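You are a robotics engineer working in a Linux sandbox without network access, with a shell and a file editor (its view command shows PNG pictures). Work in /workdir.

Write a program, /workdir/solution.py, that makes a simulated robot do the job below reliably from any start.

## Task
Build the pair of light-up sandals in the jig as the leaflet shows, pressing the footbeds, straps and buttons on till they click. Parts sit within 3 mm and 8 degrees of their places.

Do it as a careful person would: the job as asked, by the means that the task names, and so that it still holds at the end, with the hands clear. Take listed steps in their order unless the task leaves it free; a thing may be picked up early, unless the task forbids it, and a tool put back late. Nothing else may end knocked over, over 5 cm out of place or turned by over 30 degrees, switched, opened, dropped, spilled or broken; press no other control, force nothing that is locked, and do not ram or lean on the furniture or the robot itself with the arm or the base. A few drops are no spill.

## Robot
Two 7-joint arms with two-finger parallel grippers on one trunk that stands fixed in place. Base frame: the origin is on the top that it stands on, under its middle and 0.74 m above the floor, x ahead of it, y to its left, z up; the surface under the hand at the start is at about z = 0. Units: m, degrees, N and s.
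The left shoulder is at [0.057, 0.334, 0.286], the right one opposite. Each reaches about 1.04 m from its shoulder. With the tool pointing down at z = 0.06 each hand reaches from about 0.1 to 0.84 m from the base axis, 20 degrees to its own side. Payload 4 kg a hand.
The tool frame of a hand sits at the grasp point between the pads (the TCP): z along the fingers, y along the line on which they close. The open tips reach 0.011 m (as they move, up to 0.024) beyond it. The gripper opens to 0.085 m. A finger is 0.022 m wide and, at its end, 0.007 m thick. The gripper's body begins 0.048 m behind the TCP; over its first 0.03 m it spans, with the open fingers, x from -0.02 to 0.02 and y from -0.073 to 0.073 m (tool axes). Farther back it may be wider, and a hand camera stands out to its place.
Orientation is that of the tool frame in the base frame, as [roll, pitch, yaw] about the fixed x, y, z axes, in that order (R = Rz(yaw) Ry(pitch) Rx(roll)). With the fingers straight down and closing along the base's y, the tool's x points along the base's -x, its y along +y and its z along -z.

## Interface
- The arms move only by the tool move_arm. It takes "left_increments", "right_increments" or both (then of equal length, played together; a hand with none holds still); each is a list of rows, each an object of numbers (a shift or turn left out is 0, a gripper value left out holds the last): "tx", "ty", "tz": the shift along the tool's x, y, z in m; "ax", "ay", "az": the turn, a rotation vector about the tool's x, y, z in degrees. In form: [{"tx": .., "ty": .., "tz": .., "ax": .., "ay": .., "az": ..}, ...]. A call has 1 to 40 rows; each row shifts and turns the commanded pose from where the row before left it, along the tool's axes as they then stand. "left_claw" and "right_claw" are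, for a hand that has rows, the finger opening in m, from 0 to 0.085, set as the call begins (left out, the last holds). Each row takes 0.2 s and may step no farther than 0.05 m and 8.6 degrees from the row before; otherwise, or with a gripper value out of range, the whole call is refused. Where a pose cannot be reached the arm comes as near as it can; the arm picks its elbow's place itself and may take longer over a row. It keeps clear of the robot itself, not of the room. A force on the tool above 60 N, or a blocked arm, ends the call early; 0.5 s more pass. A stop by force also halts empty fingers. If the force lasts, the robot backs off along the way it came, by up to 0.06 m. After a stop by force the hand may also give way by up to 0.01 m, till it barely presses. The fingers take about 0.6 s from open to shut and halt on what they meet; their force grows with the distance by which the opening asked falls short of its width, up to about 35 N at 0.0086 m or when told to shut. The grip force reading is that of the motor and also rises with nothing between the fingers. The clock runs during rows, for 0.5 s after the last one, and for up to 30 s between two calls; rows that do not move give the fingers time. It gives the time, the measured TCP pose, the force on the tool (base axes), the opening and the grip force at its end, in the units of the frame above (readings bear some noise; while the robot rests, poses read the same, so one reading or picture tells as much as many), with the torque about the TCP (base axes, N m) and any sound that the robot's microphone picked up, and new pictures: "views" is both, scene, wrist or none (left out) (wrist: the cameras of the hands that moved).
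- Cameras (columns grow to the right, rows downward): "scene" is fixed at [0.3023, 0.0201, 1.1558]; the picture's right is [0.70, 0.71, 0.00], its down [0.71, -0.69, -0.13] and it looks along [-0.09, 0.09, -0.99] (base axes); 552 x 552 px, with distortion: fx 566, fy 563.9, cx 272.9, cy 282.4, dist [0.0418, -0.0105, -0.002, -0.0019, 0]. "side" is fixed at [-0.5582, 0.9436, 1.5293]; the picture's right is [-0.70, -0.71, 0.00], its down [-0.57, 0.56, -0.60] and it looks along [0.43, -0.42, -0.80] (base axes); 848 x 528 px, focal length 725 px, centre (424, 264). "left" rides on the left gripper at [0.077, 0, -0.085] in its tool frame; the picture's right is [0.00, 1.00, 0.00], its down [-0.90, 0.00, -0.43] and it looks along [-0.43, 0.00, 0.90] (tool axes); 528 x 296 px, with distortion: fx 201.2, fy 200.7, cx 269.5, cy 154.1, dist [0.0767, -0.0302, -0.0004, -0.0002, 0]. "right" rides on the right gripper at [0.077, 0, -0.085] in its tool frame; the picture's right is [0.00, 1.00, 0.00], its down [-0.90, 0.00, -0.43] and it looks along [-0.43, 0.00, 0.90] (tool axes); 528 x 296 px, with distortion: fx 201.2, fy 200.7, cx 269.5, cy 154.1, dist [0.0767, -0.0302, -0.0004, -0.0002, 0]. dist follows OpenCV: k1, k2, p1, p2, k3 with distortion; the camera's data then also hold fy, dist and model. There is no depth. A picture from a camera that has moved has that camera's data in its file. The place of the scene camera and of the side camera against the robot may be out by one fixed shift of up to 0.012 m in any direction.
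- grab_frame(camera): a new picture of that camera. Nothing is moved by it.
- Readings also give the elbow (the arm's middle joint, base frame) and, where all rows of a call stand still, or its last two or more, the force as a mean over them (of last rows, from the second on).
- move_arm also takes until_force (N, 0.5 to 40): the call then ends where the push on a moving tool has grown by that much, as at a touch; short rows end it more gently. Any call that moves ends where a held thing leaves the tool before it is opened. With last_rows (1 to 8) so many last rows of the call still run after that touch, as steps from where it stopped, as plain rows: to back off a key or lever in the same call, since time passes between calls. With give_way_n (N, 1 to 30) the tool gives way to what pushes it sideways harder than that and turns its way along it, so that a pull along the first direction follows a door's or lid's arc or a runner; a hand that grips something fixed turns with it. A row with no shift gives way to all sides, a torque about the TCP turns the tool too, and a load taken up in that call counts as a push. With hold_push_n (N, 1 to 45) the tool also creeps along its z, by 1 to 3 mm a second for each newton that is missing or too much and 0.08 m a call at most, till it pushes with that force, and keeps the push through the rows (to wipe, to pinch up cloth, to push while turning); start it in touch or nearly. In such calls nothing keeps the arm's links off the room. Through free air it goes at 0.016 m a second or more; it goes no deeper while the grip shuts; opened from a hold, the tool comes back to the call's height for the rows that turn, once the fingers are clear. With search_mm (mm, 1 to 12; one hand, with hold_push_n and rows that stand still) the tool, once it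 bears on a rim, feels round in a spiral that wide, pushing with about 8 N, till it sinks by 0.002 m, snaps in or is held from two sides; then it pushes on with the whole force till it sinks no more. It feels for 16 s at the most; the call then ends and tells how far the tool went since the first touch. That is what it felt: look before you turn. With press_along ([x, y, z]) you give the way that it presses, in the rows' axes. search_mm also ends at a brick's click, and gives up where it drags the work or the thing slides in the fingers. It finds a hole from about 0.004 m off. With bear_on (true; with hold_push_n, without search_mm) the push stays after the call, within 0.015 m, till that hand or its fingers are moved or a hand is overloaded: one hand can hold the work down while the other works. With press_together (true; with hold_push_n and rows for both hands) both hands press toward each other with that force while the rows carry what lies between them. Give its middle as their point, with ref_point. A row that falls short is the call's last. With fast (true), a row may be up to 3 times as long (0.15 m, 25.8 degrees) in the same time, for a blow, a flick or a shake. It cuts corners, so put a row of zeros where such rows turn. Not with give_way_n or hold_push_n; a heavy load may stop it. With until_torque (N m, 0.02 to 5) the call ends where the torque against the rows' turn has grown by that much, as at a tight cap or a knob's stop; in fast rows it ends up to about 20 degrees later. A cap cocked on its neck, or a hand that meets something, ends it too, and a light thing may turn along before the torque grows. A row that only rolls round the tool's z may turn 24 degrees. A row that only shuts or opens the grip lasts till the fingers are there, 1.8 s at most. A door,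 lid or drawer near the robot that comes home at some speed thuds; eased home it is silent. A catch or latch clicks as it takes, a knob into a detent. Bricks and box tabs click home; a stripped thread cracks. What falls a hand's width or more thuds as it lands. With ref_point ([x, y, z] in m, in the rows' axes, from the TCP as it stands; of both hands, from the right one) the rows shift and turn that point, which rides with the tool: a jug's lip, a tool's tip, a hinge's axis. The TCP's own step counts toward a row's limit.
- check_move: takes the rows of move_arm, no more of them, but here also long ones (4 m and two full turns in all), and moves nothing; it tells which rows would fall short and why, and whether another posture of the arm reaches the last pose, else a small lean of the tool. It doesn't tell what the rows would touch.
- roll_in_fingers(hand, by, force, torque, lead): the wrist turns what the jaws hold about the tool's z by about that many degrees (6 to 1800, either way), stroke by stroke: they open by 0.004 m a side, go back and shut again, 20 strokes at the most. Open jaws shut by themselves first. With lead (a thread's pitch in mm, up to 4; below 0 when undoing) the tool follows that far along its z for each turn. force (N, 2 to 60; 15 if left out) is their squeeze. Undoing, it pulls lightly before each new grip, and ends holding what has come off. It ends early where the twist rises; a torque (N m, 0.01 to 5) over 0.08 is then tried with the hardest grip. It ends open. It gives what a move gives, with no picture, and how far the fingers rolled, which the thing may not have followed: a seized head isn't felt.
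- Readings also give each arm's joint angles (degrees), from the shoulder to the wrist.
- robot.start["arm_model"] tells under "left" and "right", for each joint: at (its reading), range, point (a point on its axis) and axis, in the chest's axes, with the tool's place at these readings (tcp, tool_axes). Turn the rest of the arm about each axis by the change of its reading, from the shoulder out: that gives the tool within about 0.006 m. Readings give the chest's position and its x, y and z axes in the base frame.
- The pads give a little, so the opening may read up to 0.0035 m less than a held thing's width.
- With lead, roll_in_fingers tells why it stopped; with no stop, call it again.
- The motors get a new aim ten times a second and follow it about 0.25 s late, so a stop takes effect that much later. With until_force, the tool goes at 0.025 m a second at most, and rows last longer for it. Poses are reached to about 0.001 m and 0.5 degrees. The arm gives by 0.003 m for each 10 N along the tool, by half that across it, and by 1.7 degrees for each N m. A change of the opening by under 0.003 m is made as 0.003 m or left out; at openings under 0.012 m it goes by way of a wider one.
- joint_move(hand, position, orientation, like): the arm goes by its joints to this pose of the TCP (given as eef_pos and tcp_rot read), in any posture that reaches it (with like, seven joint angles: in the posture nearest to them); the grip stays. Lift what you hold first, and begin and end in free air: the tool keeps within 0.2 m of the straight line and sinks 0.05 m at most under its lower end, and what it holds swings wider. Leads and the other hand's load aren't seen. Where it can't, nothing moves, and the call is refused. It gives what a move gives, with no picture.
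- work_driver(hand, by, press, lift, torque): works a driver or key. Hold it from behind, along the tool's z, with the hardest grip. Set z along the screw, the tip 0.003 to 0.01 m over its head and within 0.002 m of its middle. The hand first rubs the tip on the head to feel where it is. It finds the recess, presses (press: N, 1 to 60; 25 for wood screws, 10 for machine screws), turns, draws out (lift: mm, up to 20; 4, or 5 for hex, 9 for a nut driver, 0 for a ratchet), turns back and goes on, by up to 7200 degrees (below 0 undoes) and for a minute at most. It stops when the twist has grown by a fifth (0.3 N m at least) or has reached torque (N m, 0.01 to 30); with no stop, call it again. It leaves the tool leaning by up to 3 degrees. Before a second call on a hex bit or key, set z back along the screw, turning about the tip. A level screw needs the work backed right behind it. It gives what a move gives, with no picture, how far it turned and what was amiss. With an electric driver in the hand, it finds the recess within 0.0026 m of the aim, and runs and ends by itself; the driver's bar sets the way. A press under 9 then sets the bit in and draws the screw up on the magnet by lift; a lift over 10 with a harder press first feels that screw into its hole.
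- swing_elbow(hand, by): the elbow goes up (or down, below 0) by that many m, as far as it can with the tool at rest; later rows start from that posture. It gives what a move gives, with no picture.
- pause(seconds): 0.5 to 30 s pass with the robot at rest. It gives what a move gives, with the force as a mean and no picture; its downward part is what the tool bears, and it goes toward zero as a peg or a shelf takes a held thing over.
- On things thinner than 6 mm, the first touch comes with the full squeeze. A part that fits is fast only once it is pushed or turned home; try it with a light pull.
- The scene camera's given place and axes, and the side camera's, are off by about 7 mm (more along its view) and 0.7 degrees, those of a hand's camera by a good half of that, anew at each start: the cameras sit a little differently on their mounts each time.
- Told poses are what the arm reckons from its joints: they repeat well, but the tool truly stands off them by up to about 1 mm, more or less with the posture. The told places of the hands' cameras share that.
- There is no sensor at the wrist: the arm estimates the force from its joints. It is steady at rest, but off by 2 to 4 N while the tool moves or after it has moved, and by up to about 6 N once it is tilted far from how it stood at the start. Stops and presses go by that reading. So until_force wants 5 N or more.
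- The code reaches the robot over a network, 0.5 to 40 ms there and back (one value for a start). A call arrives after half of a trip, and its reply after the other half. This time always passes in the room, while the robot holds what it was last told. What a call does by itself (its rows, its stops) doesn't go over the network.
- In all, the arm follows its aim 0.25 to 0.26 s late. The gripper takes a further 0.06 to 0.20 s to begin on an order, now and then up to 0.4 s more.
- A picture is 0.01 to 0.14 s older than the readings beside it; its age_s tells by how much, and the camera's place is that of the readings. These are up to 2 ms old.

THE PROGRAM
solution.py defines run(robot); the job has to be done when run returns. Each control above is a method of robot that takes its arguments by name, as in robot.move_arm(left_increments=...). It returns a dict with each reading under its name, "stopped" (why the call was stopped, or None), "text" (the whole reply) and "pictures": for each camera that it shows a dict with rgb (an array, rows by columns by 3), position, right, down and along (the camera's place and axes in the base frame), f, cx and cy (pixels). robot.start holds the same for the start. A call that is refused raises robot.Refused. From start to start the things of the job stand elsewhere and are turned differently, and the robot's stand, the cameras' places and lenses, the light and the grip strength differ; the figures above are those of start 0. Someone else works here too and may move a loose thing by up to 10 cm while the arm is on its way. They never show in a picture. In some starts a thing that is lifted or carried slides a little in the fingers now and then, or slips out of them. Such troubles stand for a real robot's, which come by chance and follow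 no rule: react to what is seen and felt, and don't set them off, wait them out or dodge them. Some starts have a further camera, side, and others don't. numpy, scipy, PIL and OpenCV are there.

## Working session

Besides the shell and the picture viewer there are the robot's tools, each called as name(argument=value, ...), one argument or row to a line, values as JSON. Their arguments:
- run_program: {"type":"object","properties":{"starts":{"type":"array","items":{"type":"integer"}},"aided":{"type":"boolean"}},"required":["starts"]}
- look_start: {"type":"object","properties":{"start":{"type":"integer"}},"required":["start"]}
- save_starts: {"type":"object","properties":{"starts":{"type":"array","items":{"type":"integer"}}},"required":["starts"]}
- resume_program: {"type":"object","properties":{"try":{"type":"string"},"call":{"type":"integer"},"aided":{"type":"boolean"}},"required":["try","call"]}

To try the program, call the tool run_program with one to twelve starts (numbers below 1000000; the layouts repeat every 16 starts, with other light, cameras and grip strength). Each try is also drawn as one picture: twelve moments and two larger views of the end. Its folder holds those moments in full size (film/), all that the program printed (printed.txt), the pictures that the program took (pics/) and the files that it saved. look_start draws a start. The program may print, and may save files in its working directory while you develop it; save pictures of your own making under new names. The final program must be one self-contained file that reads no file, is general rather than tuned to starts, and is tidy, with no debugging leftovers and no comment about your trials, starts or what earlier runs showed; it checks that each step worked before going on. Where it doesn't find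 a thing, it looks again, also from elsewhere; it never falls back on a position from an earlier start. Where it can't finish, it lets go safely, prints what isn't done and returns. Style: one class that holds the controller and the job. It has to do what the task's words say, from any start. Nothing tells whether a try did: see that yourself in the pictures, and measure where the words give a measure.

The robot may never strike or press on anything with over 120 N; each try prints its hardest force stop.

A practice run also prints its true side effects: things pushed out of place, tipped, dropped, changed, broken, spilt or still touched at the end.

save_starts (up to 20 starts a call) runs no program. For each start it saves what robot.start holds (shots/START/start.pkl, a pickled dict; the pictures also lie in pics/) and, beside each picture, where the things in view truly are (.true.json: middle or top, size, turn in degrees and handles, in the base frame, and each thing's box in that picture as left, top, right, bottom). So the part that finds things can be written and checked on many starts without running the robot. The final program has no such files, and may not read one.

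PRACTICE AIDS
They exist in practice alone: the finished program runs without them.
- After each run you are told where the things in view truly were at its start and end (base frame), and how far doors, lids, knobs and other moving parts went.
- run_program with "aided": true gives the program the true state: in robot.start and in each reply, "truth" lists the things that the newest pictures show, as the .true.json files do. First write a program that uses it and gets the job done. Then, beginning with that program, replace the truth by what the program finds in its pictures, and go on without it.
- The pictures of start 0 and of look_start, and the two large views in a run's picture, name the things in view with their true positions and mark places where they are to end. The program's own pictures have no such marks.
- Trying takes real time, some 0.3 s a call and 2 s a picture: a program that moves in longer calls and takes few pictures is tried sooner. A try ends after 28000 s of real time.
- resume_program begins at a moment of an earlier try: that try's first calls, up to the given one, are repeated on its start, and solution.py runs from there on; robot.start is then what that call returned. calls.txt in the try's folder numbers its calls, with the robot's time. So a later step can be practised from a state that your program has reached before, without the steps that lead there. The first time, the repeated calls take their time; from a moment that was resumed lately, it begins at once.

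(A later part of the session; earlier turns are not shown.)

```bash
cd /workdir && cat src/6_pick.py
```

```text
    # ------------------------------------------------------------ planning a grip

    def dots(self, parts):
        """Points on the jig and on these parts."""
        things = [(self.jig_model, self.jig), *self.bodies(parts)]
        return np.vstack([carry(pose, model["dots"]) for model, pose in things])

    def obstacles(self, parts, around):
        """Points on the jig and on these parts within the gripper's span of a place."""
        dots = self.dots(parts)
        return dots[length((dots - around)[:, :2]) < np.minimum(0.11 + 2 * dots[:, 2], 0.2)]

    @staticmethod
    def finger_room(tool, width, dots):
        """Least distance of these points from the gripper as it straddles something of this width."""
        half, tip = width / 2 + MARGIN, tip_reach(width)
        x, y, z = carry(inv(tool), dots).T
        boxes = [(0, 0.011, half + 0.008, tip), (0, 0.009, half + 0.019, tip - 0.014),
                 (0, 0.02, half + 0.032, tip - 0.036), (0, 0.04, 0.073, -0.048),
                 (0.078, 0.023, 0.025, -0.072), (-0.04, 0.028, 0.03, -0.097)]
        return math.sqrt(min(((abs(x - ahead) - deep).clip(0) ** 2 + (abs(y) - wide).clip(0) ** 2
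                              + (z - end).clip(0) ** 2).min(initial=0.01) for ahead, deep, wide, end in boxes))

    def fitting_holds(self, kind, poses, dots):
        """The holds in which a part that stands upright in one of these poses can be taken and then fitted.

        A hold has a cost, the tool's pose, the part's width, the span to be straddled, and the turn that the closing
        fingers give the part."""
        point, width, angle = kind["grip"]
        for pose, yaw in itertools.product(poses, (0, 180)):
            options = []
            for offset in (0, 0.004, -0.004):
                tool = pose @ frame(point, down(yaw + angle)) @ frame([offset, 0, -tip_reach(width)])
                room = self.finger_room(tool, width, dots)
                if room > 0.001:
                    options.append((150 * abs(offset) + 2 * math.exp(-room / 0.004), tool))
            if options:
                cost, tool = min(options, key=lambda option: option[0])
                yield dict(cost=cost, tool=tool, width=width, span=width, turn=frame(), final=True)

    def fetching_holds(self, kind, pose, dots, twists):
        """The holds in which a part can be taken however it lies, to be set down more nearly upright.

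        Fingers that are twisted about the vertical turn a low part as they close. A tall part would topple, so they
        are tilted sideways instead."""
        own, yaws = carry(pose, kind["model"]["dots"]), range(0, 360, min(kind["period"], 180))
        for (point, width, angle), yaw, twisted, lean in itertools.product(
                kind["handles"], yaws, twists, (0, 14, -14, 26, -26, 38, 47, *LEANS)):
            skew, roll = (0, twisted) if np.ptp(own[:, 2]) > 0.03 else (twisted, 0)
            handle, span = carry(pose, point), width + 0.0005 * abs(twisted)
            tip = tip_reach(width) - width / 2 * math.sin(math.radians(abs(roll)))
            swing = frame(handle, yaw=skew) @ frame(-handle)
            axis = (swing @ pose)[:3, :3] @ turn(Z, yaw + angle) @ Y
            slope, options = math.degrees(math.asin(np.clip(axis[2], -1, 1))) + roll, []
            if abs(slope) > 35 or span + 2 * MARGIN > OPEN or roll and not 0.008 < width < 0.03:
                continue
            rot = down(math.degrees(math.atan2(-axis[0], axis[1]))) @ turn(X, -slope) @ turn(Y, lean)
            for offset, depth in itertools.product((0, 0.004, -0.004, 0.008, -0.008), (0.007, 0.002, -0.001)):
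                tool = frame(handle, rot) @ frame([offset, 0, depth - tip])
                tool = raised(tool, max(own[:, 2].min() + 0.002 - tip_height(tool, width), 0))
                x, _, z = carry(inv(tool), handle)
                inset = 0.0047 - math.hypot(max(abs(x) - 0.0058, 0), max(z - tip + 0.0047, 0))
                if inset > -0.001:
                    options.append((landing(kind, inv(tool) @ swing @ pose, width)[0] + 100 * abs(x)
                                    + 2 * math.exp(-inset / 0.002), tool))
            for cost, tool in sorted(options, key=lambda option: option[0]):
                _, y, z = carry(inv(tool), own).T
                high = z < tip - 0.014 if width > 0.008 else own[:, 2] > tip_height(tool, width)
                near = np.vstack([dots, own[(abs(y) > span / 2 + 0.002) & high | (z < -0.045)]])
                room = self.finger_room(tool, span, near)
                if room > 0.001 and min(self.finger_room(raised(tool, 0.02), span, dots),
                                        self.finger_room(backed(tool, 0.06), span, near)) > 0.001:
                    cost += abs(lean) / 36 + (abs(slope) + abs(skew)) / 20 + 2 * math.exp(-room / 0.004)
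                    yield dict(cost=cost, tool=tool, width=width, span=span, turn=swing, final=False)
                    break

    def rough_holds(self, kind, pose, dots):
        """The holds in which a small part can be pinched anyhow, to be taken out of a tight spot."""
        own, width = carry(pose, kind["corners"]), np.ptp(kind["corners"], axis=0).min()
        for yaw, lean in itertools.product(range(0, 360, 15) if is_small(kind) else [], (0, 20, -20)):
            rot = down(yaw, lean)
            across = (own - middle(kind, pose)) @ rot[:, 1]
            centre, span = middle(kind, pose) + rot[:, 1] * (across.max() + across.min()) / 2, np.ptp(across)
            for depth, offset in itertools.product((0.002, -0.001, -0.004), (0, 0.005, -0.005, 0.01, -0.01)):
                tool = frame(centre, rot) @ frame([offset, 0, depth - tip_reach(width)])
                tool = raised(tool, max(own[:, 2].min() + 0.002 - tip_height(tool, width), 0))
                x, _, z = carry(inv(tool) @ pose, kind["model"]["dots"]).T
                covered = ((abs(x) < 0.009) & (z < tip_reach(width) - 0.0015)).mean()
                if covered > 0.1 and all(self.finger_room(raised(tool, by), span, dots) > 0.0012 for by in (0, 0.02)):
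                    yield dict(cost=abs(lean) / 20 + 100 * span - 2 * math.log(covered), tool=tool, width=width,
                               span=span, turn=frame(), final=False)
                    break

    def seat(self, side, kind):
        """Where a part belongs."""
        return self.jig @ frame(np.array([NEST_X[side], 0, NEST_FLOOR]) / 1000 + kind["seat"])

    def ways_in(self, side, kind, grip):
        """Paths of the tool down to the part's seat, for a part that lies so in the hand, and how crowded they are.

        Fingers well behind their proper place would catch on the outsole's rim, which narrows toward the heel."""
        seat, support = self.seat(side, kind), self.sandals[side].get(kind.get("stud"))
        dots = self.obstacles([part for part in self.built() if part is not support], seat[:3, 3])
        tools, (point, width, _) = [twin @ inv(grip) for twin in twins(kind, seat)], kind["grip"]
        rooms = np.array([self.finger_room(raised(tool, 0 if kind["force"] else kind["inside"]), width, dots)
                          for tool in tools])
        behind = [(inv(seat) @ tool)[1, 3] < point[1] - 0.0065 for tool in tools]
        return ([[raised(tool, LIFT - seat[2, 3]), tool] for tool in tools],
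                np.where(behind, np.inf, 2 * np.exp(-rooms / 0.004)))

    def onward_costs(self, side, kind, grips):
        """For each hand and each of these grips, the cost of taking the part to its seat."""
        paths, crowding = map(np.concatenate, zip(*(self.ways_in(side, kind, grip) for grip in grips)))
        return np.array([(self.rank(hand, paths, kind["grip"][1])[0] + crowding).reshape(len(grips), -1).min(1)
                         for hand in SIDES])

    def has_failed(self, tool):
        """Whether the fingers have just missed the part from about this pose."""
        return any(length(twist(inv(tool) @ old) * np.repeat([20, 1], 3)) < 0.3 for old in self.shunned)

    def approach(self, side, part):
        """Bring a hand above the part, if possible in a hold in which it can fit it; gives the hand and the hold.

        The hold also tells how the part lies between the open fingers, and between the closed ones."""
        kind, pose = part["kind"], part["pose"]
        dots = self.obstacles([other for other in self.loose + self.built() if other is not part], pose[:3, 3])
        for holds in (self.fitting_holds(kind, twins(kind, pose) if side and on_bench(pose) else [], dots),
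                      *(self.fetching_holds(kind, pose, dots, twists) for twists in ([0], [16, -16, 30, -30])),
                      self.rough_holds(kind, pose, dots)):
            holds = [dict(hold, lie=inv(hold["tool"]) @ pose, grip=inv(hold["tool"]) @ hold["turn"] @ pose)
                     for hold in holds if not self.has_failed(hold["tool"])]
            if holds:
                costs, tools, spans, grips = ([hold[key] for hold in holds] for key in ("cost", "tool", "span", "grip"))
                costs = self.random.uniform(costs, np.add(costs, self.daring))
                costs = costs + (self.onward_costs(side, kind, grips) if holds[0]["final"] else 0)
                reached = self.reach(SIDES, [[backed(tool, LIFT), tool, backed(tool, 0.04)] for tool in tools], costs,
                                     openings=np.array(spans) + 2 * MARGIN)
                if reached:
                    return reached[0], holds[reached[1]]
        self.shunned, self.hindrance = [], side and self.neighbour(part)
        if not self.hindrance:
            self.forget(part)
            self.lose(pose[:3, 3], fallen=bool(side) and not on_bench(pose))
        raise RuntimeError("no hand can get at it")

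    def neighbour(self, part):
        """One of the loose parts that stand closest and highest around this one, or None."""
        options = [(0.0, None)]
        for other in self.loose:
            dots = carry(other["pose"], other["kind"]["model"]["dots"]) - middle(part["kind"], part["pose"])
            if other is not part:
                crowding = (0.045 + 2 * dots[:, 2] - length(dots[:, :2])).max()
                options.append((crowding * self.random.uniform(0.3, 1), other))
        return best_of(options)[1]

    # ------------------------------------------------------------ picking up and putting down

    def look_again(self, hand, part):
        """The part as a new picture shows it, or None."""
        view, kind = self.look(hand), part["kind"]
        self.forget(part)
        self.take_stock(view)
        for other in self.loose:
            if other["kind"] is kind and length((other["pose"] - part["pose"])[:3, 3]) < 0.02:
                return other
        pose, quality = self.fit(view, kind["model"], part["pose"], (3, 3, 0, 0, 0, 5 * (kind["period"] > 30)))
        if quality < 0.6 or any(self.overlap(other, part) for other in self.loose):
            return None
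        self.loose.append(dict(part, pose=pose))
        return self.loose[-1]

    def hover(self, side, part):
        """Hold open fingers above the part, seen anew if it can be; gives the part, the hand and the hold."""
        for _ in range(4):
            hand, hold = self.approach(side, part)
            self.straddle = hold["span"] + 2 * MARGIN
            self.move(hand, claw=self.straddle, rest=2)
            seen = self.look_again(hand, part) if on_bench(part["pose"]) else part
            if seen is None and any(self.overlap(other, part) for other in self.loose):
                break
            part = seen or part
            part["pose"] = min(twins(part["kind"], part["pose"]),
                               key=lambda pose: length(twist(inv(self.aim[hand] @ hold["lie"]) @ pose)[3:]))
            tool = part["pose"] @ inv(hold["lie"])
            miss = twist(inv(self.aim[hand]) @ backed(tool, LIFT))
            dots = self.obstacles([other for other in self.loose + self.built() if other is not part], tool[:3, 3])
            room = self.finger_room(tool, hold["span"], dots)
            if length(miss[:3]) < 0.008 and length(miss[3:]) < 0.27 and room > 0.0005:
                return part, hand, hold
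        self.lose(part["pose"][:3, 3])
        raise RuntimeError("it isn't where it was")

    def look_closely(self, hand, part):
        """The part with its pose as it is seen from just above; raises if it isn't there."""
        kind, pose, sure = part["kind"], part["pose"], any(part is other for other in self.loose)
        view = self.look(hand)
        pose, quality = self.fit(view, kind["model"], pose, (2, 2, 0, 0, 0, 6 * (kind["period"] > 30)),
                                 (5, 3, 2) if sure else (8, 5, 3, 2))
        if "stud" in kind and self.hole_darkness([view], rolled(kind, pose)) > 0.25:
            self.forget(part)
            self.lose(pose[:3, 3], fallen=True)
            raise RuntimeError("it lies upside down")
        if quality < (0.4 if sure else 0.55):
            self.rise(hand)
            pose, part = part["pose"], sure and self.look_again(hand, part)
            if not part or length((part["pose"] - pose)[:3, 3]) > 0.002:
                puzzling = len(self.shunned) > 2
                self.forget(puzzling and part)
                self.lose(pose[:3, 3], fallen=puzzling)
                raise RuntimeError("it isn't where it was")
        part["pose"] = pose
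        return part

    def pick(self, side, part):
        """Take the part up; tells whether the grip is one in which it can be fitted."""
        self.last_place = part["pose"][:3, 3]
        part, hand, hold = self.hover(side, part)
        kind, tool = part["kind"], part["pose"] @ inv(hold["lie"])
        self.shunned.append(tool)
        above = carry(part["pose"], kind["model"]["dots"])[:, 2].max() - tip_height(tool, hold["span"]) + 0.016
        touched = self.move(hand, backed(tool, above), rest=1, until_force=7)
        if not touched and on_bench(part["pose"]):
            part = self.look_closely(hand, part)
            tool = part["pose"] @ inv(hold["lie"])
            self.move(hand, backed(tool, above))
        self.forget(part)
        way = [backed(tool, height) for height in np.linspace(above, 0, min(math.ceil(above / 0.004), 30) + 1)[1:]]
        if touched or self.play(hand, way, until_force=7) or not self.grasp(hand, kind, hold, tool):
            self.doubted = part["pose"][2, :3]
            self.lose(part["pose"][:3, 3], fallen=True)
            raise RuntimeError("the fingers didn't get hold of it")
        self.move(hand, raised(self.aim[hand], 0.01), step=0.004)
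        self.rise(hand)
        self.shunned = []
        if hold["final"]:
            self.see_load(self.look(hand), 0.0025)
        return hold["final"]

    def grasp(self, hand, kind, hold, tool):
        """Close the fingers, which are meant to be at this tool pose; tells whether they hold the part.

        As a soft part gives way the robot may take it for lost and halt the fingers; they are then told anew."""
        claw = hold["width"] - SQUEEZE
        for _ in range(6):
            before = self.opening(hand)
            if self.move(hand, claw=claw, rest=3):
                claw = min(claw, self.opening(hand) - LEAST_STROKE)
            elif abs(self.opening(hand) - before) < 0.0004:
                break
        miss = self.opening(hand) - hold["width"]
        proper = -0.003 < miss < 0.0012 if is_small(kind) else miss < 0.005
        if self.is_empty(hand) or not proper and (hold["final"] or not is_small(kind)):
            return False
        grip = nudge(twist(inv(self.tool(hand)) @ tool) * [1, 0, 1, 0, 1, 0]) @ hold["grip"]
        self.held = dict(hand=hand, kind=kind, grip=grip, width=hold["width"], gap=self.opening(hand),
                         trusted=not is_small(kind) or proper and on_bench(tool @ hold["lie"]))
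        self.feel_load()
        return True

    def is_empty(self, hand):
        return self.reading[hand + "_finger_force"] < 1.5 or self.opening(hand) < 0.0012

    def feel_load(self):
        """Follow the held part as it squashes or springs back between the fingers; raises if it is gone."""
        held, hand = self.held, self.held["hand"]
        force, gap = self.reading[hand + "_finger_force"], self.opening(hand)
        if self.is_empty(hand):
            self.held = None
            self.move(hand, claw=gap - SQUEEZE, rest=3)
            if not self.is_empty(hand):
                self.held = dict(held, trusted=False)
                raise RuntimeError("it has slid in the fingers")
            self.lose(self.tool(hand)[:3, 3], fallen=True)
            raise RuntimeError("it slipped out of the fingers")
        grip = raised(held["grip"], tip_reach(gap) - tip_reach(held["gap"]))
        share = min((gap + force / PAD_STIFFNESS) / held["width"], 1)
        held.update(grip=grip, gap=gap, model=squashed(held["kind"]["model"], grip, share))

    def see_load(self, view, limit):
        """Update how the part lies in the hand from this picture; raises if it has shifted by more than the limit."""
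        held, tool = self.held, view["tool"]
        before, tips = tool @ held["grip"], tool @ frame(tip_reach(held["gap"]) * Z)
        spread = ((0.7, 0.5, 0.1, 0.2, 0.4, 1) if held["kind"]["period"] == 360 else
                  (0.7, 0.03, 0.05, 0.03, 0.2, 0.03 if is_small(held["kind"]) else 0.4))
        pose, quality = self.fit(view, held["model"], before, spread, (4, 3, 2), tips)
        if quality > 0.3:
            held["grip"], view["hiders"][1] = inv(tool) @ pose, (held["model"], pose)
            if length((pose @ inv(before) @ tips - tips)[:3, 3]) > limit:
                raise RuntimeError("it has slid in the fingers")

    def let_go(self, hand):
        self.held = None
        self.move(hand, claw=max(self.straddle, self.opening(hand)), rest=2)
        self.rise(hand)

    def rise(self, hand):
        """Go up, slowly at first, to the height for travelling; empty fingers first draw back along themselves."""
        centres, radii = self.balls(hand, self.joints(hand)[None], self.opening(hand))
        missing, way = LIFT - (centres[0, :, 2] - radii).min(), raised if self.held else backed
        if missing > 0.006:
            heights = np.r_[0.004, 0.009, 0.015, np.arange(0.03, missing, 0.02), missing, missing].clip(0, missing)
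            self.play(hand, [way(self.aim[hand], height) for height in heights])

    def get_clear(self):
        """Free the working hand from whatever it was doing; it keeps what it holds properly."""
        if self.active and self.held:
            self.rise(self.active)
        elif self.active:
            self.let_go(self.active)

    def free_poses(self, kind, rest):
        """Poses on the bench in which a part that rests so would lie clear of everything, with their costs."""
        tree = cKDTree(self.dots(self.loose + self.built())[:, :2])
        dots = carry(rest, kind["model"]["dots"][::len(kind["model"]["dots"]) // 60 + 1])
        for cell, unseen in zip(self.cells, self.unseen):
            place = carry(self.jig, cell) * [1, 1, 0]
            if abs(cell[1]) < 0.25 and abs(cell[0]) < 0.55 and abs(cell[:2]).max() > 0.12:
                spans = [length((place - arm["shoulder"])[:2]) for arm in self.arms.values()]
                for yaw in range(0, 360, 45):
                    points = carry(frame(place, yaw=yaw), dots)
                    room = min(tree.query(points[:, :2])[0].min(), self.room_gap(points).min())
                    if room > 0.015:
                        awkward = sum(max(0.3 - span, span - 0.62, 0) for span in spans)
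                        yield 10 * awkward + unseen + 2 * math.exp(-room / 0.02), frame(place, yaw=yaw) @ rest

    def set_aside(self, side):
        """Put the held part down on a free spot, as nearly upright as the hand can lean.

        If it is upright and meant for a side, the spot is one from which a hand can take it to its seat."""
        hand, kind, grip, width = (self.held[key] for key in ("hand", "kind", "grip", "width"))
        for attempt in range(8):
            _, rest, fall = landing(kind, grip, width, 1 - attempt // 2 * 0.2)
            upright = rest[2, 2] > 0.985
            spots = sorted(self.free_poses(kind, rest),
                           key=lambda spot: spot[0] + self.random.uniform(0, 0.5 + attempt))
            paths, costs, regrips = [], [], []
            for cost, pose in spots[:120]:
                tool, dots = raised(pose @ inv(grip), fall), self.obstacles(self.loose + self.built(), pose[:3, 3])
                flat = frame(pose[:3, 3] * [1, 1, 0], yaw=heading(pose))
                holds = list(self.fitting_holds(kind, [flat], dots))
                if len(holds) == 2 and self.finger_room(tool, width, dots) > 0.006:
                    paths.append([raised(tool, LIFT), tool, backed(tool, 0.04)])
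                    costs.append(cost + holds[0]["cost"])
                    regrips += [[raised(hold["tool"], LIFT), hold["tool"]] for hold in holds]
                    next_grips = [inv(hold["tool"]) @ flat for hold in holds]
            if paths and side and upright:
                again = np.array([self.rank(other, regrips, OPEN)[0].reshape(-1, 2) for other in SIDES])
                costs = costs + (again + self.onward_costs(side, kind, next_grips)[:, None]).min((0, 2)).clip(0, 20)
            reached = paths and self.reach([hand], paths, np.array(costs))
            if reached and self.put_down(paths[reached[1]][1], upright):
                return
        raise RuntimeError("there is no free spot for it")

    def put_down(self, tool, upright):
        """Lower the held part to the bench and let go of it, unless a new picture shows something in the way."""
        hand, kind, width, pose = self.held["hand"], self.held["kind"], self.held["width"], tool @ self.held["grip"]
        self.take_stock(self.look(hand))
        dots = self.obstacles(self.loose, tool[:3, 3])
        gap = cKDTree(carry(pose, kind["model"]["dots"])[:, :2]).query(dots[:, :2])[0].min(initial=1)
        if gap < 0.008 or self.finger_room(tool, width, dots) < 0.003:
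            return False
        self.move(hand, raised(tool, 0.025))
        self.move(hand, raised(tool, -0.006), step=0.003, until_force=5)
        self.last_place = pose[:3, 3] * [1, 1, 0]
        if upright and self.held["trusted"] and abs(self.tool(hand) - tool)[2, 3] < 0.004:
            self.loose.append(dict(kind=kind, pose=frame(self.last_place, yaw=heading(pose)), worth=1.0))
        else:
            self.lose(self.last_place, fallen=True)
        self.held = None
        self.move(hand, claw=max(width, self.opening(hand) + LEAST_STROKE), rest=3)
        self.let_go(hand)
        return True
```

```bash
cd /workdir && cat src/7_place.py src/9_end.py
```

```text
    # ------------------------------------------------------------ fitting a part

    def see_seat(self, view, side, kind, seat):
        """The seat as this picture shows it, or None; judged by what the part goes onto, or by its neighbour."""
        shift, sandal = seat @ inv(self.seat(side, kind)), self.sandals[side]
        side = side if sandal else self.other(side)
        support = self.sandals[side].get(kind.get("stud", side + " outsole"))
        model, before = (support["kind"]["model"], support["pose"]) if support else (self.jig_model, self.jig)
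        if sandal and "stud" not in kind:
            model = outsole_shape(side, min(len(sandal) - 1, 3))
        others = [(part["kind"]["model"], shift @ part["pose"]) for part in self.built() if part is not support]
        pose, quality = self.fit(view, model, shift @ before, (1.5, 1.5, 0.1, 0.03, 0.03, 1), others=others)
        return pose @ inv(before) @ inv(shift) @ seat if quality > 0.3 else None

    def home(self, hand, kind, seat):
        """The pose of the tool at which the held part would sit in this seat."""
        return min((twin @ inv(self.held["grip"]) for twin in twins(kind, seat)),
                   key=lambda tool: length(twist(inv(self.aim[hand]) @ tool)[3:]))

    def align(self, side, hand, kind):
        """Hold the part just above its seat, looking at both from afar and from near; gives the seat as it was seen.

        From afar the part may hide its seat, and near its pocket an inlay's edges can't be told from the pocket's."""
        view, seat = self.look(hand), self.seat(side, kind)
        self.see_load(view, 0.0018)
        seen = self.see_seat(view, side, kind, seat)
        seat = seat if seen is None else seen
        home = self.home(hand, kind, seat)
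        self.move(hand, raised(home, kind["entry"] + 0.03))
        if self.move(hand, raised(home, kind["entry"] + 0.008), step=0.005, rest=3, until_force=7):
            raise RuntimeError("something is in the way")
        view = self.look(hand)
        if kind["force"]:
            self.see_load(view, 0.0018)
        seat = self.see_seat(view, side, kind, seat)
        if seat is None:
            raise RuntimeError("its seat isn't where it should be")
        return seat

    def enter(self, hand, kind, home):
        """Lower the part over its seat, at one spot after the other, till it goes past the rim."""
        for x, y in [(0, 0), *circle(0.0009, 6)[[0, 3, 1, 4, 2, 5]], *circle(0.0018, 12)]:
            spot = home @ frame([x, y, 0])
            self.move(hand, raised(spot, kind["entry"] + 0.0034))
            if self.sink(hand, raised(spot, kind["inside"])):
                return
            self.move(hand, raised(self.aim[hand], 0.004))
        self.held["trusted"], self.doubted = False, Z
        raise RuntimeError("it doesn't go into its seat")

    def push(self, hand, force):
        """Push straight down till a click is heard or the force is reached, then ease off."""
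        for _ in range(round(force / STIFFNESS / 0.002) + 3):
            if self.clicked or self.lag(hand) * STIFFNESS > force:
                break
            self.move(hand, raised(self.aim[hand], -0.002))
        self.move(hand, raised(self.aim[hand], max(self.lag(hand) - 0.0005, 0)), step=0.004)

    def press_from_above(self, hand, kind, seat, force):
        """Press on the part with the finger tips; gives how far it then stands above its seat."""
        y, top, opening = kind["top"]
        tool = frame(carry(seat, np.array([0, y, top + tip_reach(opening)])), self.aim[hand][:3, :3])
        self.move(hand, raised(tool, 0.035), claw=opening, rest=3)
        self.move(hand, raised(tool, -0.001), step=0.004, until_force=7)
        self.push(hand, force)
        height = (self.tool(hand) - tool)[2, 3]
        self.rise(hand)
        return height

    def confirm(self, side, hand, kind, seat):
        """Count the part as fitted if it clicks or lies flush and, if it is an outsole, is seen in its nest."""
        if not kind["clicks"]:
            fitted = self.press_from_above(hand, kind, seat, 7) < 0.001
        else:
            if not self.clicked:
                self.press_from_above(hand, kind, seat, 38)
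            fitted, self.clicked = self.clicked, False
        if fitted and not self.sandals[side]:
            pose, quality = self.fit(self.look(hand), kind["model"], seat, (1.5, 1.5, 0.1, 0.03, 0.03, 3),
                                     others=self.bodies(self.built()))
            fitted = quality > 0.5 and length((pose - seat)[:3, 3]) < 0.003
        if fitted:
            self.sandals[side][kind["name"]] = dict(kind=kind, pose=self.seat(side, kind))
        return fitted

    def place(self, side):
        """Bring the held part into its seat and push it home."""
        hand, kind = self.held["hand"], self.held["kind"]
        if not self.reach([hand], *self.ways_in(side, kind, self.held["grip"])):
            raise RuntimeError("the hand can't get to its seat")
        seat, self.clicked = self.align(side, hand, kind), False
        self.enter(hand, kind, self.home(hand, kind, seat))
        if kind["force"]:
            self.push(hand, kind["force"])
        else:
            self.straddle = self.held["width"] + LEAST_STROKE
        self.let_go(hand)
        if not self.confirm(side, hand, kind, seat):
            self.lose(seat[:3, 3], fallen=True)
            raise RuntimeError("it doesn't sit in its seat")

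    def check_seats(self, kind):
        """If a part that clicks was lost over an empty seat and rests there, take it into stock."""
        for side, name in self.todo():
            seat = raised(self.seat(side, kind), 0.002)
            if self.fallen and name == kind["name"] and length((seat[:3, 3] - self.last_place)[:2]) < 0.05:
                view = self.vantage(SIDES, middle(kind, seat), 0.15 + 0.5 * np.ptp(kind["corners"]), 0, 15)
                if view is None:
                    continue
                pose, quality = self.fit(view, kind["model"], seat, (1, 1, 1, 0.5, 0.5, 3),
                                         others=self.bodies(self.built()))
                if quality > 0.5:
                    self.loose.append(dict(kind=kind, pose=pose, worth=2.0))
                    self.fallen = False

    def settle(self, part):
        """If the part has fallen into an empty seat, press it home; tells whether it sits there now."""
        kind, pose = part["kind"], part["pose"]
        reach, swing, upright = (0.003, 6, 0.97) if kind["force"] else (0.008, 25, 0.8)
        for side, name in self.todo():
            seat = self.seat(side, kind)
            miss = middle(kind, pose) - middle(kind, seat)
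            turned = abs(wrap(heading(pose) - heading(seat), kind["period"])) * (kind["period"] > 30)
            if (name == kind["name"] and length(miss[:2]) < reach and abs(miss[2]) < kind["entry"] + 0.004
                    and turned < swing and pose[2, 2] > upright):
                grip = inv(frame((kind["top"][1] + tip_reach(0)) * Z, down(90)))
                reached, self.clicked = self.reach(SIDES, *self.ways_in(side, kind, grip)), False
                if reached and self.confirm(side, reached[0], kind, seat):
                    self.forget(part)
                    return True
        return False

    # ------------------------------------------------------------ the job

    def install(self, side, kind):
        """Bring a part of this kind to its seat, beginning again from wherever it lies after a mishap."""
        self.last_place, self.shunned = carry(self.jig, X * (-0.4 if side == "left" else 0.4)), []
        for attempt in range(36):
            self.daring = np.clip(attempt / 2 - 2, 0, 4)
            try:
                self.get_clear()
                if self.held:
                    self.set_aside(side if self.held["kind"] is kind else None)
                hindrance, self.hindrance = self.hindrance, None
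                if hindrance:
                    self.pick(None, hindrance)
                    continue
                if kind["clicks"]:
                    self.check_seats(kind)
                part = self.find(kind)
                if part is None:
                    break
                if not self.settle(part) and self.pick(side, part):
                    self.place(side)
                if kind["name"] in self.sandals[side]:
                    return
            except self.troubles as trouble:
                self.note(f"{kind['name']} for the {side} sandal: {trouble}")
        raise RuntimeError(f"the {kind['name']} for the {side} sandal couldn't be fitted")

    def todo(self):
        return [(side, step.format(side)) for step in STEPS for side in SIDES
                if step.format(side) not in self.sandals[side]]

    def prepare(self):
        """Find the jig and the leaflet, learn how both hands' cameras sit, and find the parts."""
        views = [self.as_view(name, picture) for name, picture in self.robot.start["pictures"].items()]
        self.find_jig(views)
        views = self.find_leaflet([view for view in views if view["name"] in SIDES])
        self.park("right")
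        close_ups = self.calibrate("left") + self.calibrate("right")
        self.find_leaflet([dict(view, camera=view["tool"] @ self.mount[view["name"]]) for view in views])
        for view in close_ups:
            self.take_stock(view)
        self.survey()

    def finish(self):
        """Put down what is still in the hand, if need be right where it is, and take the hands clear."""
        for attempt in range(4):
            try:
                self.get_clear()
                if self.held and attempt < 2:
                    self.set_aside(None)
                elif self.held:
                    self.move(self.active, raised(self.aim[self.active], -0.3), step=0.008, until_force=6)
                    self.let_go(self.active)
                return self.active and self.park(self.active)
            except self.troubles as trouble:
                self.note(trouble)

    def build(self):
        try:
            self.prepare()
            while self.todo():
                side, name = self.todo()[0]
                self.install(side, self.kinds[name])
        except self.troubles as trouble:
            self.note(trouble)
        self.finish()
        left = [f"{name} of the {side} sandal" for side, name in self.todo()]
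        self.note("not done: " + ", ".join(left) if left else "both sandals are built")


def run(robot):
    Cobbler(robot).build()
```

```bash
cd /workdir && cat src/4_vision.py
```

```text
    # ------------------------------------------------------------ pictures

    @staticmethod
    def told_camera(picture):
        axes = np.array([picture[key] for key in ("right", "down", "along")], float).T
        return frame(picture["position"], Rotation.from_matrix(axes).as_matrix())

    def as_view(self, name, picture):
        rgb = picture["rgb"].astype(np.float32)
        flat = rgb[:int(len(rgb) * 0.6):3, ::3].reshape(-1, 3)
        grey = flat[(np.ptp(flat, axis=1) < 0.25 * flat.max(1)) & (flat.min(1) > 50) & (flat.max(1) < 235)]
        cast = np.median(grey / grey.mean(1, keepdims=True), axis=0) if len(grey) > 500 else np.ones(3)
        view = dict(name=name, rgb=(rgb / cast).astype(np.float32), hiders=[], camera=self.told_camera(picture),
                    focal=np.array([picture["f"], picture.get("fy", picture["f"])]),
                    centre=np.array([picture["cx"], picture["cy"]]), dist=np.array(picture.get("dist", [0.0] * 5)))
        if name in SIDES:
            tool = self.tool(name)
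            view.update(tool=tool, camera=tool @ self.mount[name], hiders=[(finger_shape(self.opening(name)), tool)])
            if self.held and self.held["hand"] == name:
                view["hiders"].append((self.held["model"], tool @ self.held["grip"]))
        return view

    def look(self, camera):
        return self.as_view(camera, self.robot.grab_frame(camera=camera)["pictures"][camera])

    @staticmethod
    def pixels(view, points):
        """Picture coordinates of points given in the camera's frame."""
        x, y = np.moveaxis(points[..., :2] / np.maximum(points[..., 2:], 1e-3), -1, 0)
        k1, k2, p1, p2, _ = view["dist"]
        r2 = np.minimum(x * x + y * y, 2.5)
        gain = 1 + k1 * r2 + k2 * r2 ** 2
        u = x * gain + 2 * p1 * x * y + p2 * (r2 + 2 * x * x)
        v = y * gain + p1 * (r2 + 2 * y * y) + 2 * p2 * x * y
        return np.stack([u, v], -1) * view["focal"] + view["centre"]

    def project(self, view, points):
        return self.pixels(view, carry(inv(view["camera"]), points))

    def on_level(self, view, spots, z):
        """The points at height z that these spots of the picture show."""
        rays = np.zeros((*spots.shape[:-1], 3)) + Z
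        for _ in range(8):
            rays[..., :2] += (spots - self.pixels(view, rays)) / view["focal"]
        rays, eye = rays @ view["camera"][:3, :3].T, view["camera"][:3, 3]
        return eye + rays * (z - eye[2]) / np.minimum(rays[..., 2:], -0.05)

    def sample(self, view, image, points):
        """What the image, which goes with this view, has at these points of the room."""
        return cv2.remap(np.float32(image), np.float32(self.project(view, points))[None], None, cv2.INTER_NEAREST)[0]

    @staticmethod
    def likeness(rgb, paint):
        """From 0 to 1: how well each colour fits the paint."""
        hue, span, least = PAINTS[paint]
        hsv = cv2.cvtColor(rgb.reshape(-1, 1, 3), cv2.COLOR_RGB2HSV).reshape(rgb.shape)
        saturation = hsv[..., 1] * hsv[..., 2] / (hsv[..., 2] + 15)
        return (np.clip(0.5 + (span - abs(wrap(hsv[..., 0] - hue))) / 6, 0, 1)
                * np.clip(0.5 + (saturation - least) / 0.25, 0, 1))

    @staticmethod
    def facing(quads):
        normal = np.cross(quads[:, 2] - quads[:, 0], quads[:, 3] - quads[:, 1])
        return (normal * quads.mean(1)).sum(1) < -1e-14

    def draw(self, view, things, window=None, zoom=1):
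        """Label picture of (model, pose) pairs; window is (left, top, width, height)."""
        left, top, width, height = window or (0, 0, *view["rgb"].shape[1::-1])
        canvas = np.zeros((height * zoom, width * zoom), np.uint8)
        quads = np.concatenate([carry(inv(view["camera"]) @ pose, model["quads"]) for model, pose in things])
        labels = np.concatenate([model["labels"] for model, _ in things])
        shown = np.flatnonzero(self.facing(quads) & (quads[..., 2].min(1) > 0.005))
        corners = (self.pixels(view, quads).clip(-3000, 3000) - [left - 0.5, top - 0.5]) * zoom - 0.5
        corners = np.round(corners * 16).astype(np.int32)
        for i in shown[np.argsort(-length(quads[shown].mean(1)))]:
            cv2.fillConvexPoly(canvas, corners[i], int(labels[i]), shift=4)
        return canvas

    # ------------------------------------------------------------ fitting models to edges

    @staticmethod
    def first_hit(quads, labels, rays):
        """Label and depth of the nearest face along each ray; all in the camera's frame, rays at unit depth."""
        corners = np.concatenate([quads[:, [0, 1, 2]], quads[:, [0, 2, 3]]])
        solid = abs(np.linalg.det(corners)) > 1e-13
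        if not solid.any():
            return np.zeros(len(rays), int), np.full(len(rays), np.inf)
        inverse = inv(corners[solid]).astype(np.float32)
        a, b, c = (rays.astype(np.float32) @ inverse[:, :, k].T for k in range(3))
        nearness = (a + b + c) * ((a >= 0) & (b >= 0) & (c >= 0))
        nearest, most = nearness.argmax(1), nearness.max(1)
        return np.where(most > 0, np.tile(labels, 2)[solid][nearest], 0), 1 / np.maximum(most, 1e-6)

    def outline(self, view, model, pose, others):
        """Points on the edges that the model shows, their directions, and the labels on their two sides.

        The poses of the model and of the others, which may hide it, are in the camera's frame."""
        quads, labels = carry(pose, model["quads"]), model["labels"]
        front = self.facing(quads)
        beside = model["adjoining"]
        drawn = (front & (labels != HIDDEN))[:, None] & (~front[beside] | (labels[beside] < labels[:, None]))
        lines = np.stack([model["quads"], np.roll(model["quads"], -1, 1)], 2)[drawn]
        lines, solid_count = np.concatenate([lines, model["rims"]]), len(lines)
        ends = carry(pose, lines)
        spans = length(np.diff(self.pixels(view, ends), axis=1)[:, 0]) * (ends[..., 2].min(1) > 0.02)
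        marks = np.r_[0, np.cumsum(np.minimum(spans, 400))]
        stations = np.arange(0.7, marks[-1], max(1.5, marks[-1] / 450))
        which = np.searchsorted(marks, stations) - 1
        share = ((stations - marks[which]) / np.diff(marks)[which])[:, None]
        points = lines[which, 0] * (1 - share) + lines[which, 1] * share
        along = unit(lines[which, 1] - lines[which, 0])
        seen, ahead = carry(pose, points), carry(pose, points + 1e-4 * along)
        rays = seen / seen[:, 2:]
        across = np.cross(unit(ahead / ahead[:, 2:] - rays), Z) / view["focal"][0]
        quads, labels = [quads[front]], [labels[front]]
        for other, other_pose in others:
            faces = carry(other_pose, other["quads"])
            quads.append(faces[self.facing(faces)])
            labels.append(np.full(len(quads[-1]), HIDDEN))
        probes = np.concatenate([rays + k * across for k in (0.03, -0.03, 1.6, -1.6)])
        hit, depth = (v.reshape(4, -1) for v in self.first_hit(np.concatenate(quads), np.concatenate(labels), probes))
        is_rim, covered = which >= solid_count, depth < seen[:, 2] - 0.0007
        keep = ~covered[:2].any(0) & ~(covered & (hit == HIDDEN)).any(0)
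        hit[hit == HIDDEN] = 0
        keep &= np.where(is_rim, ~covered.any(0), (hit[0] != hit[1]) & (hit[0] == hit[2]) & (hit[1] == hit[3]))
        at = self.pixels(view, seen)
        keep &= ((at > 3) & (at < np.array(view["rgb"].shape[1::-1]) - 4)).all(1)
        sides = np.where(is_rim, [[LABELS.index("dark")], [0]], hit[:2]).T
        return points[keep], along[keep], sides[keep]

    def match(self, view, model, pose, others, radius):
        """Find the model's edges in the picture, at most radius pixels from where this pose puts them."""
        points, along, sides = self.outline(view, model, pose, others)
        at = self.pixels(view, carry(pose, points))
        tangent = unit(self.pixels(view, carry(pose, points + 1e-4 * along)) - at)
        normal = np.c_[-tangent[:, 1], tangent[:, 0]]
        if not len(points):
            return points, at, normal, 0
        steps = np.arange(-radius - 2, radius + 2.1, 0.5)
        spots = (at[:, None] + steps[:, None] * normal[:, None]).astype(np.float32)
        profile = sum(cv2.remap(view["rgb"], spots + np.float32(k * tangent[:, None]), None, cv2.INTER_CUBIC,
                                borderMode=cv2.BORDER_REPLICATE) for k in (-0.7, 0, 0.7)).clip(0) / 3
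        grey = profile.mean(2)
        shade, tint = np.log(grey + 12), profile - grey[..., None]
        sharpness, chroma = abs(grey[:, 2:] - grey[:, :-2]), length(tint[:, 2:] - tint[:, :-2])
        strength = np.zeros_like(grey[:, 4:-4])
        for code in set(sides.ravel()) - {0}:
            for side, sign in ((0, 1), (1, -1)):
                rows = sides[:, side] == code
                if LABELS[code] not in PAINTS:
                    rows &= sides.max(1) < HIDDEN
                    rise = shade[rows, 5:-3] - shade[rows, 3:-5]
                    strength[rows] = rise * sign * (5 if LABELS[code] == "dark" else -5)
                elif rows.any():
                    fit = self.likeness(profile[rows], LABELS[code])
                    step = np.clip(sign * (fit[:, 1:-7] - fit[:, 7:-1]), 0, 1)
                    strength[rows] = np.maximum(strength[rows], step * chroma[rows, 3:-3] / 25)
                    sharpness[rows] = chroma[rows]
        peaks = np.where(sharpness[:, 3:-3] >= np.maximum(sharpness[:, 2:-4], sharpness[:, 4:-2]), strength, 0)
        best = (np.sqrt(peaks.clip(0)) * np.exp(-0.5 * (steps[4:-4] / radius) ** 2)).argmax(1)
        rows = np.arange(len(best))
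        before, peak, after = (sharpness[rows, best + k] for k in (2, 3, 4))
        offset = steps[best + 4] + 0.25 * (after - before) / np.maximum(2 * peak - before - after, 1e-6)
        found = peaks[rows, best] > 0.25
        return points[found], (at + offset[:, None] * normal)[found], normal[found], len(points)

    def adjust(self, scene, sigma, radii):
        """Parameters at which the scene's edges meet those in the pictures, and the share of its edges that do.

        scene(parameters) lists (view, camera, model, pose, others); sigma is how far each parameter may stray."""
        delta = np.zeros(len(sigma))
        for radius in radii:
            matches = [self.match(view, model, inv(camera) @ pose, [(m, inv(camera) @ p) for m, p in others], radius)
                       for view, camera, model, pose, others in scene(delta)]
            count = sum(len(points) for points, *_ in matches)
            if count < 6:
                return delta, 0.0

            def misses(d):
                return np.concatenate([
                    ((self.pixels(view, carry(inv(camera) @ pose, points)) - at) * normal).sum(1)
                    for (view, camera, _, pose, _), (points, at, normal, _) in zip(scene(d), matches)])

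            now, change = misses(delta), np.zeros(len(sigma))
            slopes = np.stack([(misses(delta + 1e-5 * axis) - now) / 1e-5 for axis in np.eye(len(sigma))], 1)
            for scale in (0.6, 0.4, 0.25, 0.18, 0.18, 0.18):
                weight = 500 * len(matches) / max(count, 40) / (1 + ((now + slopes @ change) / (scale * radius)) ** 2)
                change = -np.linalg.solve((slopes.T * weight) @ slopes + np.diag(sigma ** -2),
                                          (slopes.T * weight) @ now + delta / sigma ** 2)
            delta = delta + change
        return delta, (abs(misses(delta)) < 0.7).sum() / sum(expected for *_, expected in matches)

    def fit(self, view, model, pose, spread, radii=(5, 3, 2), pivot=None, others=()):
        """Pose at which the model meets the picture, and how well it does.

        spread is how far it may shift (mm) and turn (degrees), along and about the axes of the pivot."""
        pivot = frame(pose[:3, 3]) if pivot is None else pivot
        rest, others = inv(pivot) @ pose, [*others, *(hider for hider in view["hiders"] if hider[0] is not model)]
        sigma = np.r_[np.array(spread[:3]) / 1000, np.radians(spread[3:])] + 1e-7
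        delta, quality = self.adjust(lambda d: [(view, view["camera"], model, pivot @ nudge(d) @ rest, others)],
                                     sigma, radii)
        return pivot @ nudge(delta) @ rest, quality
```

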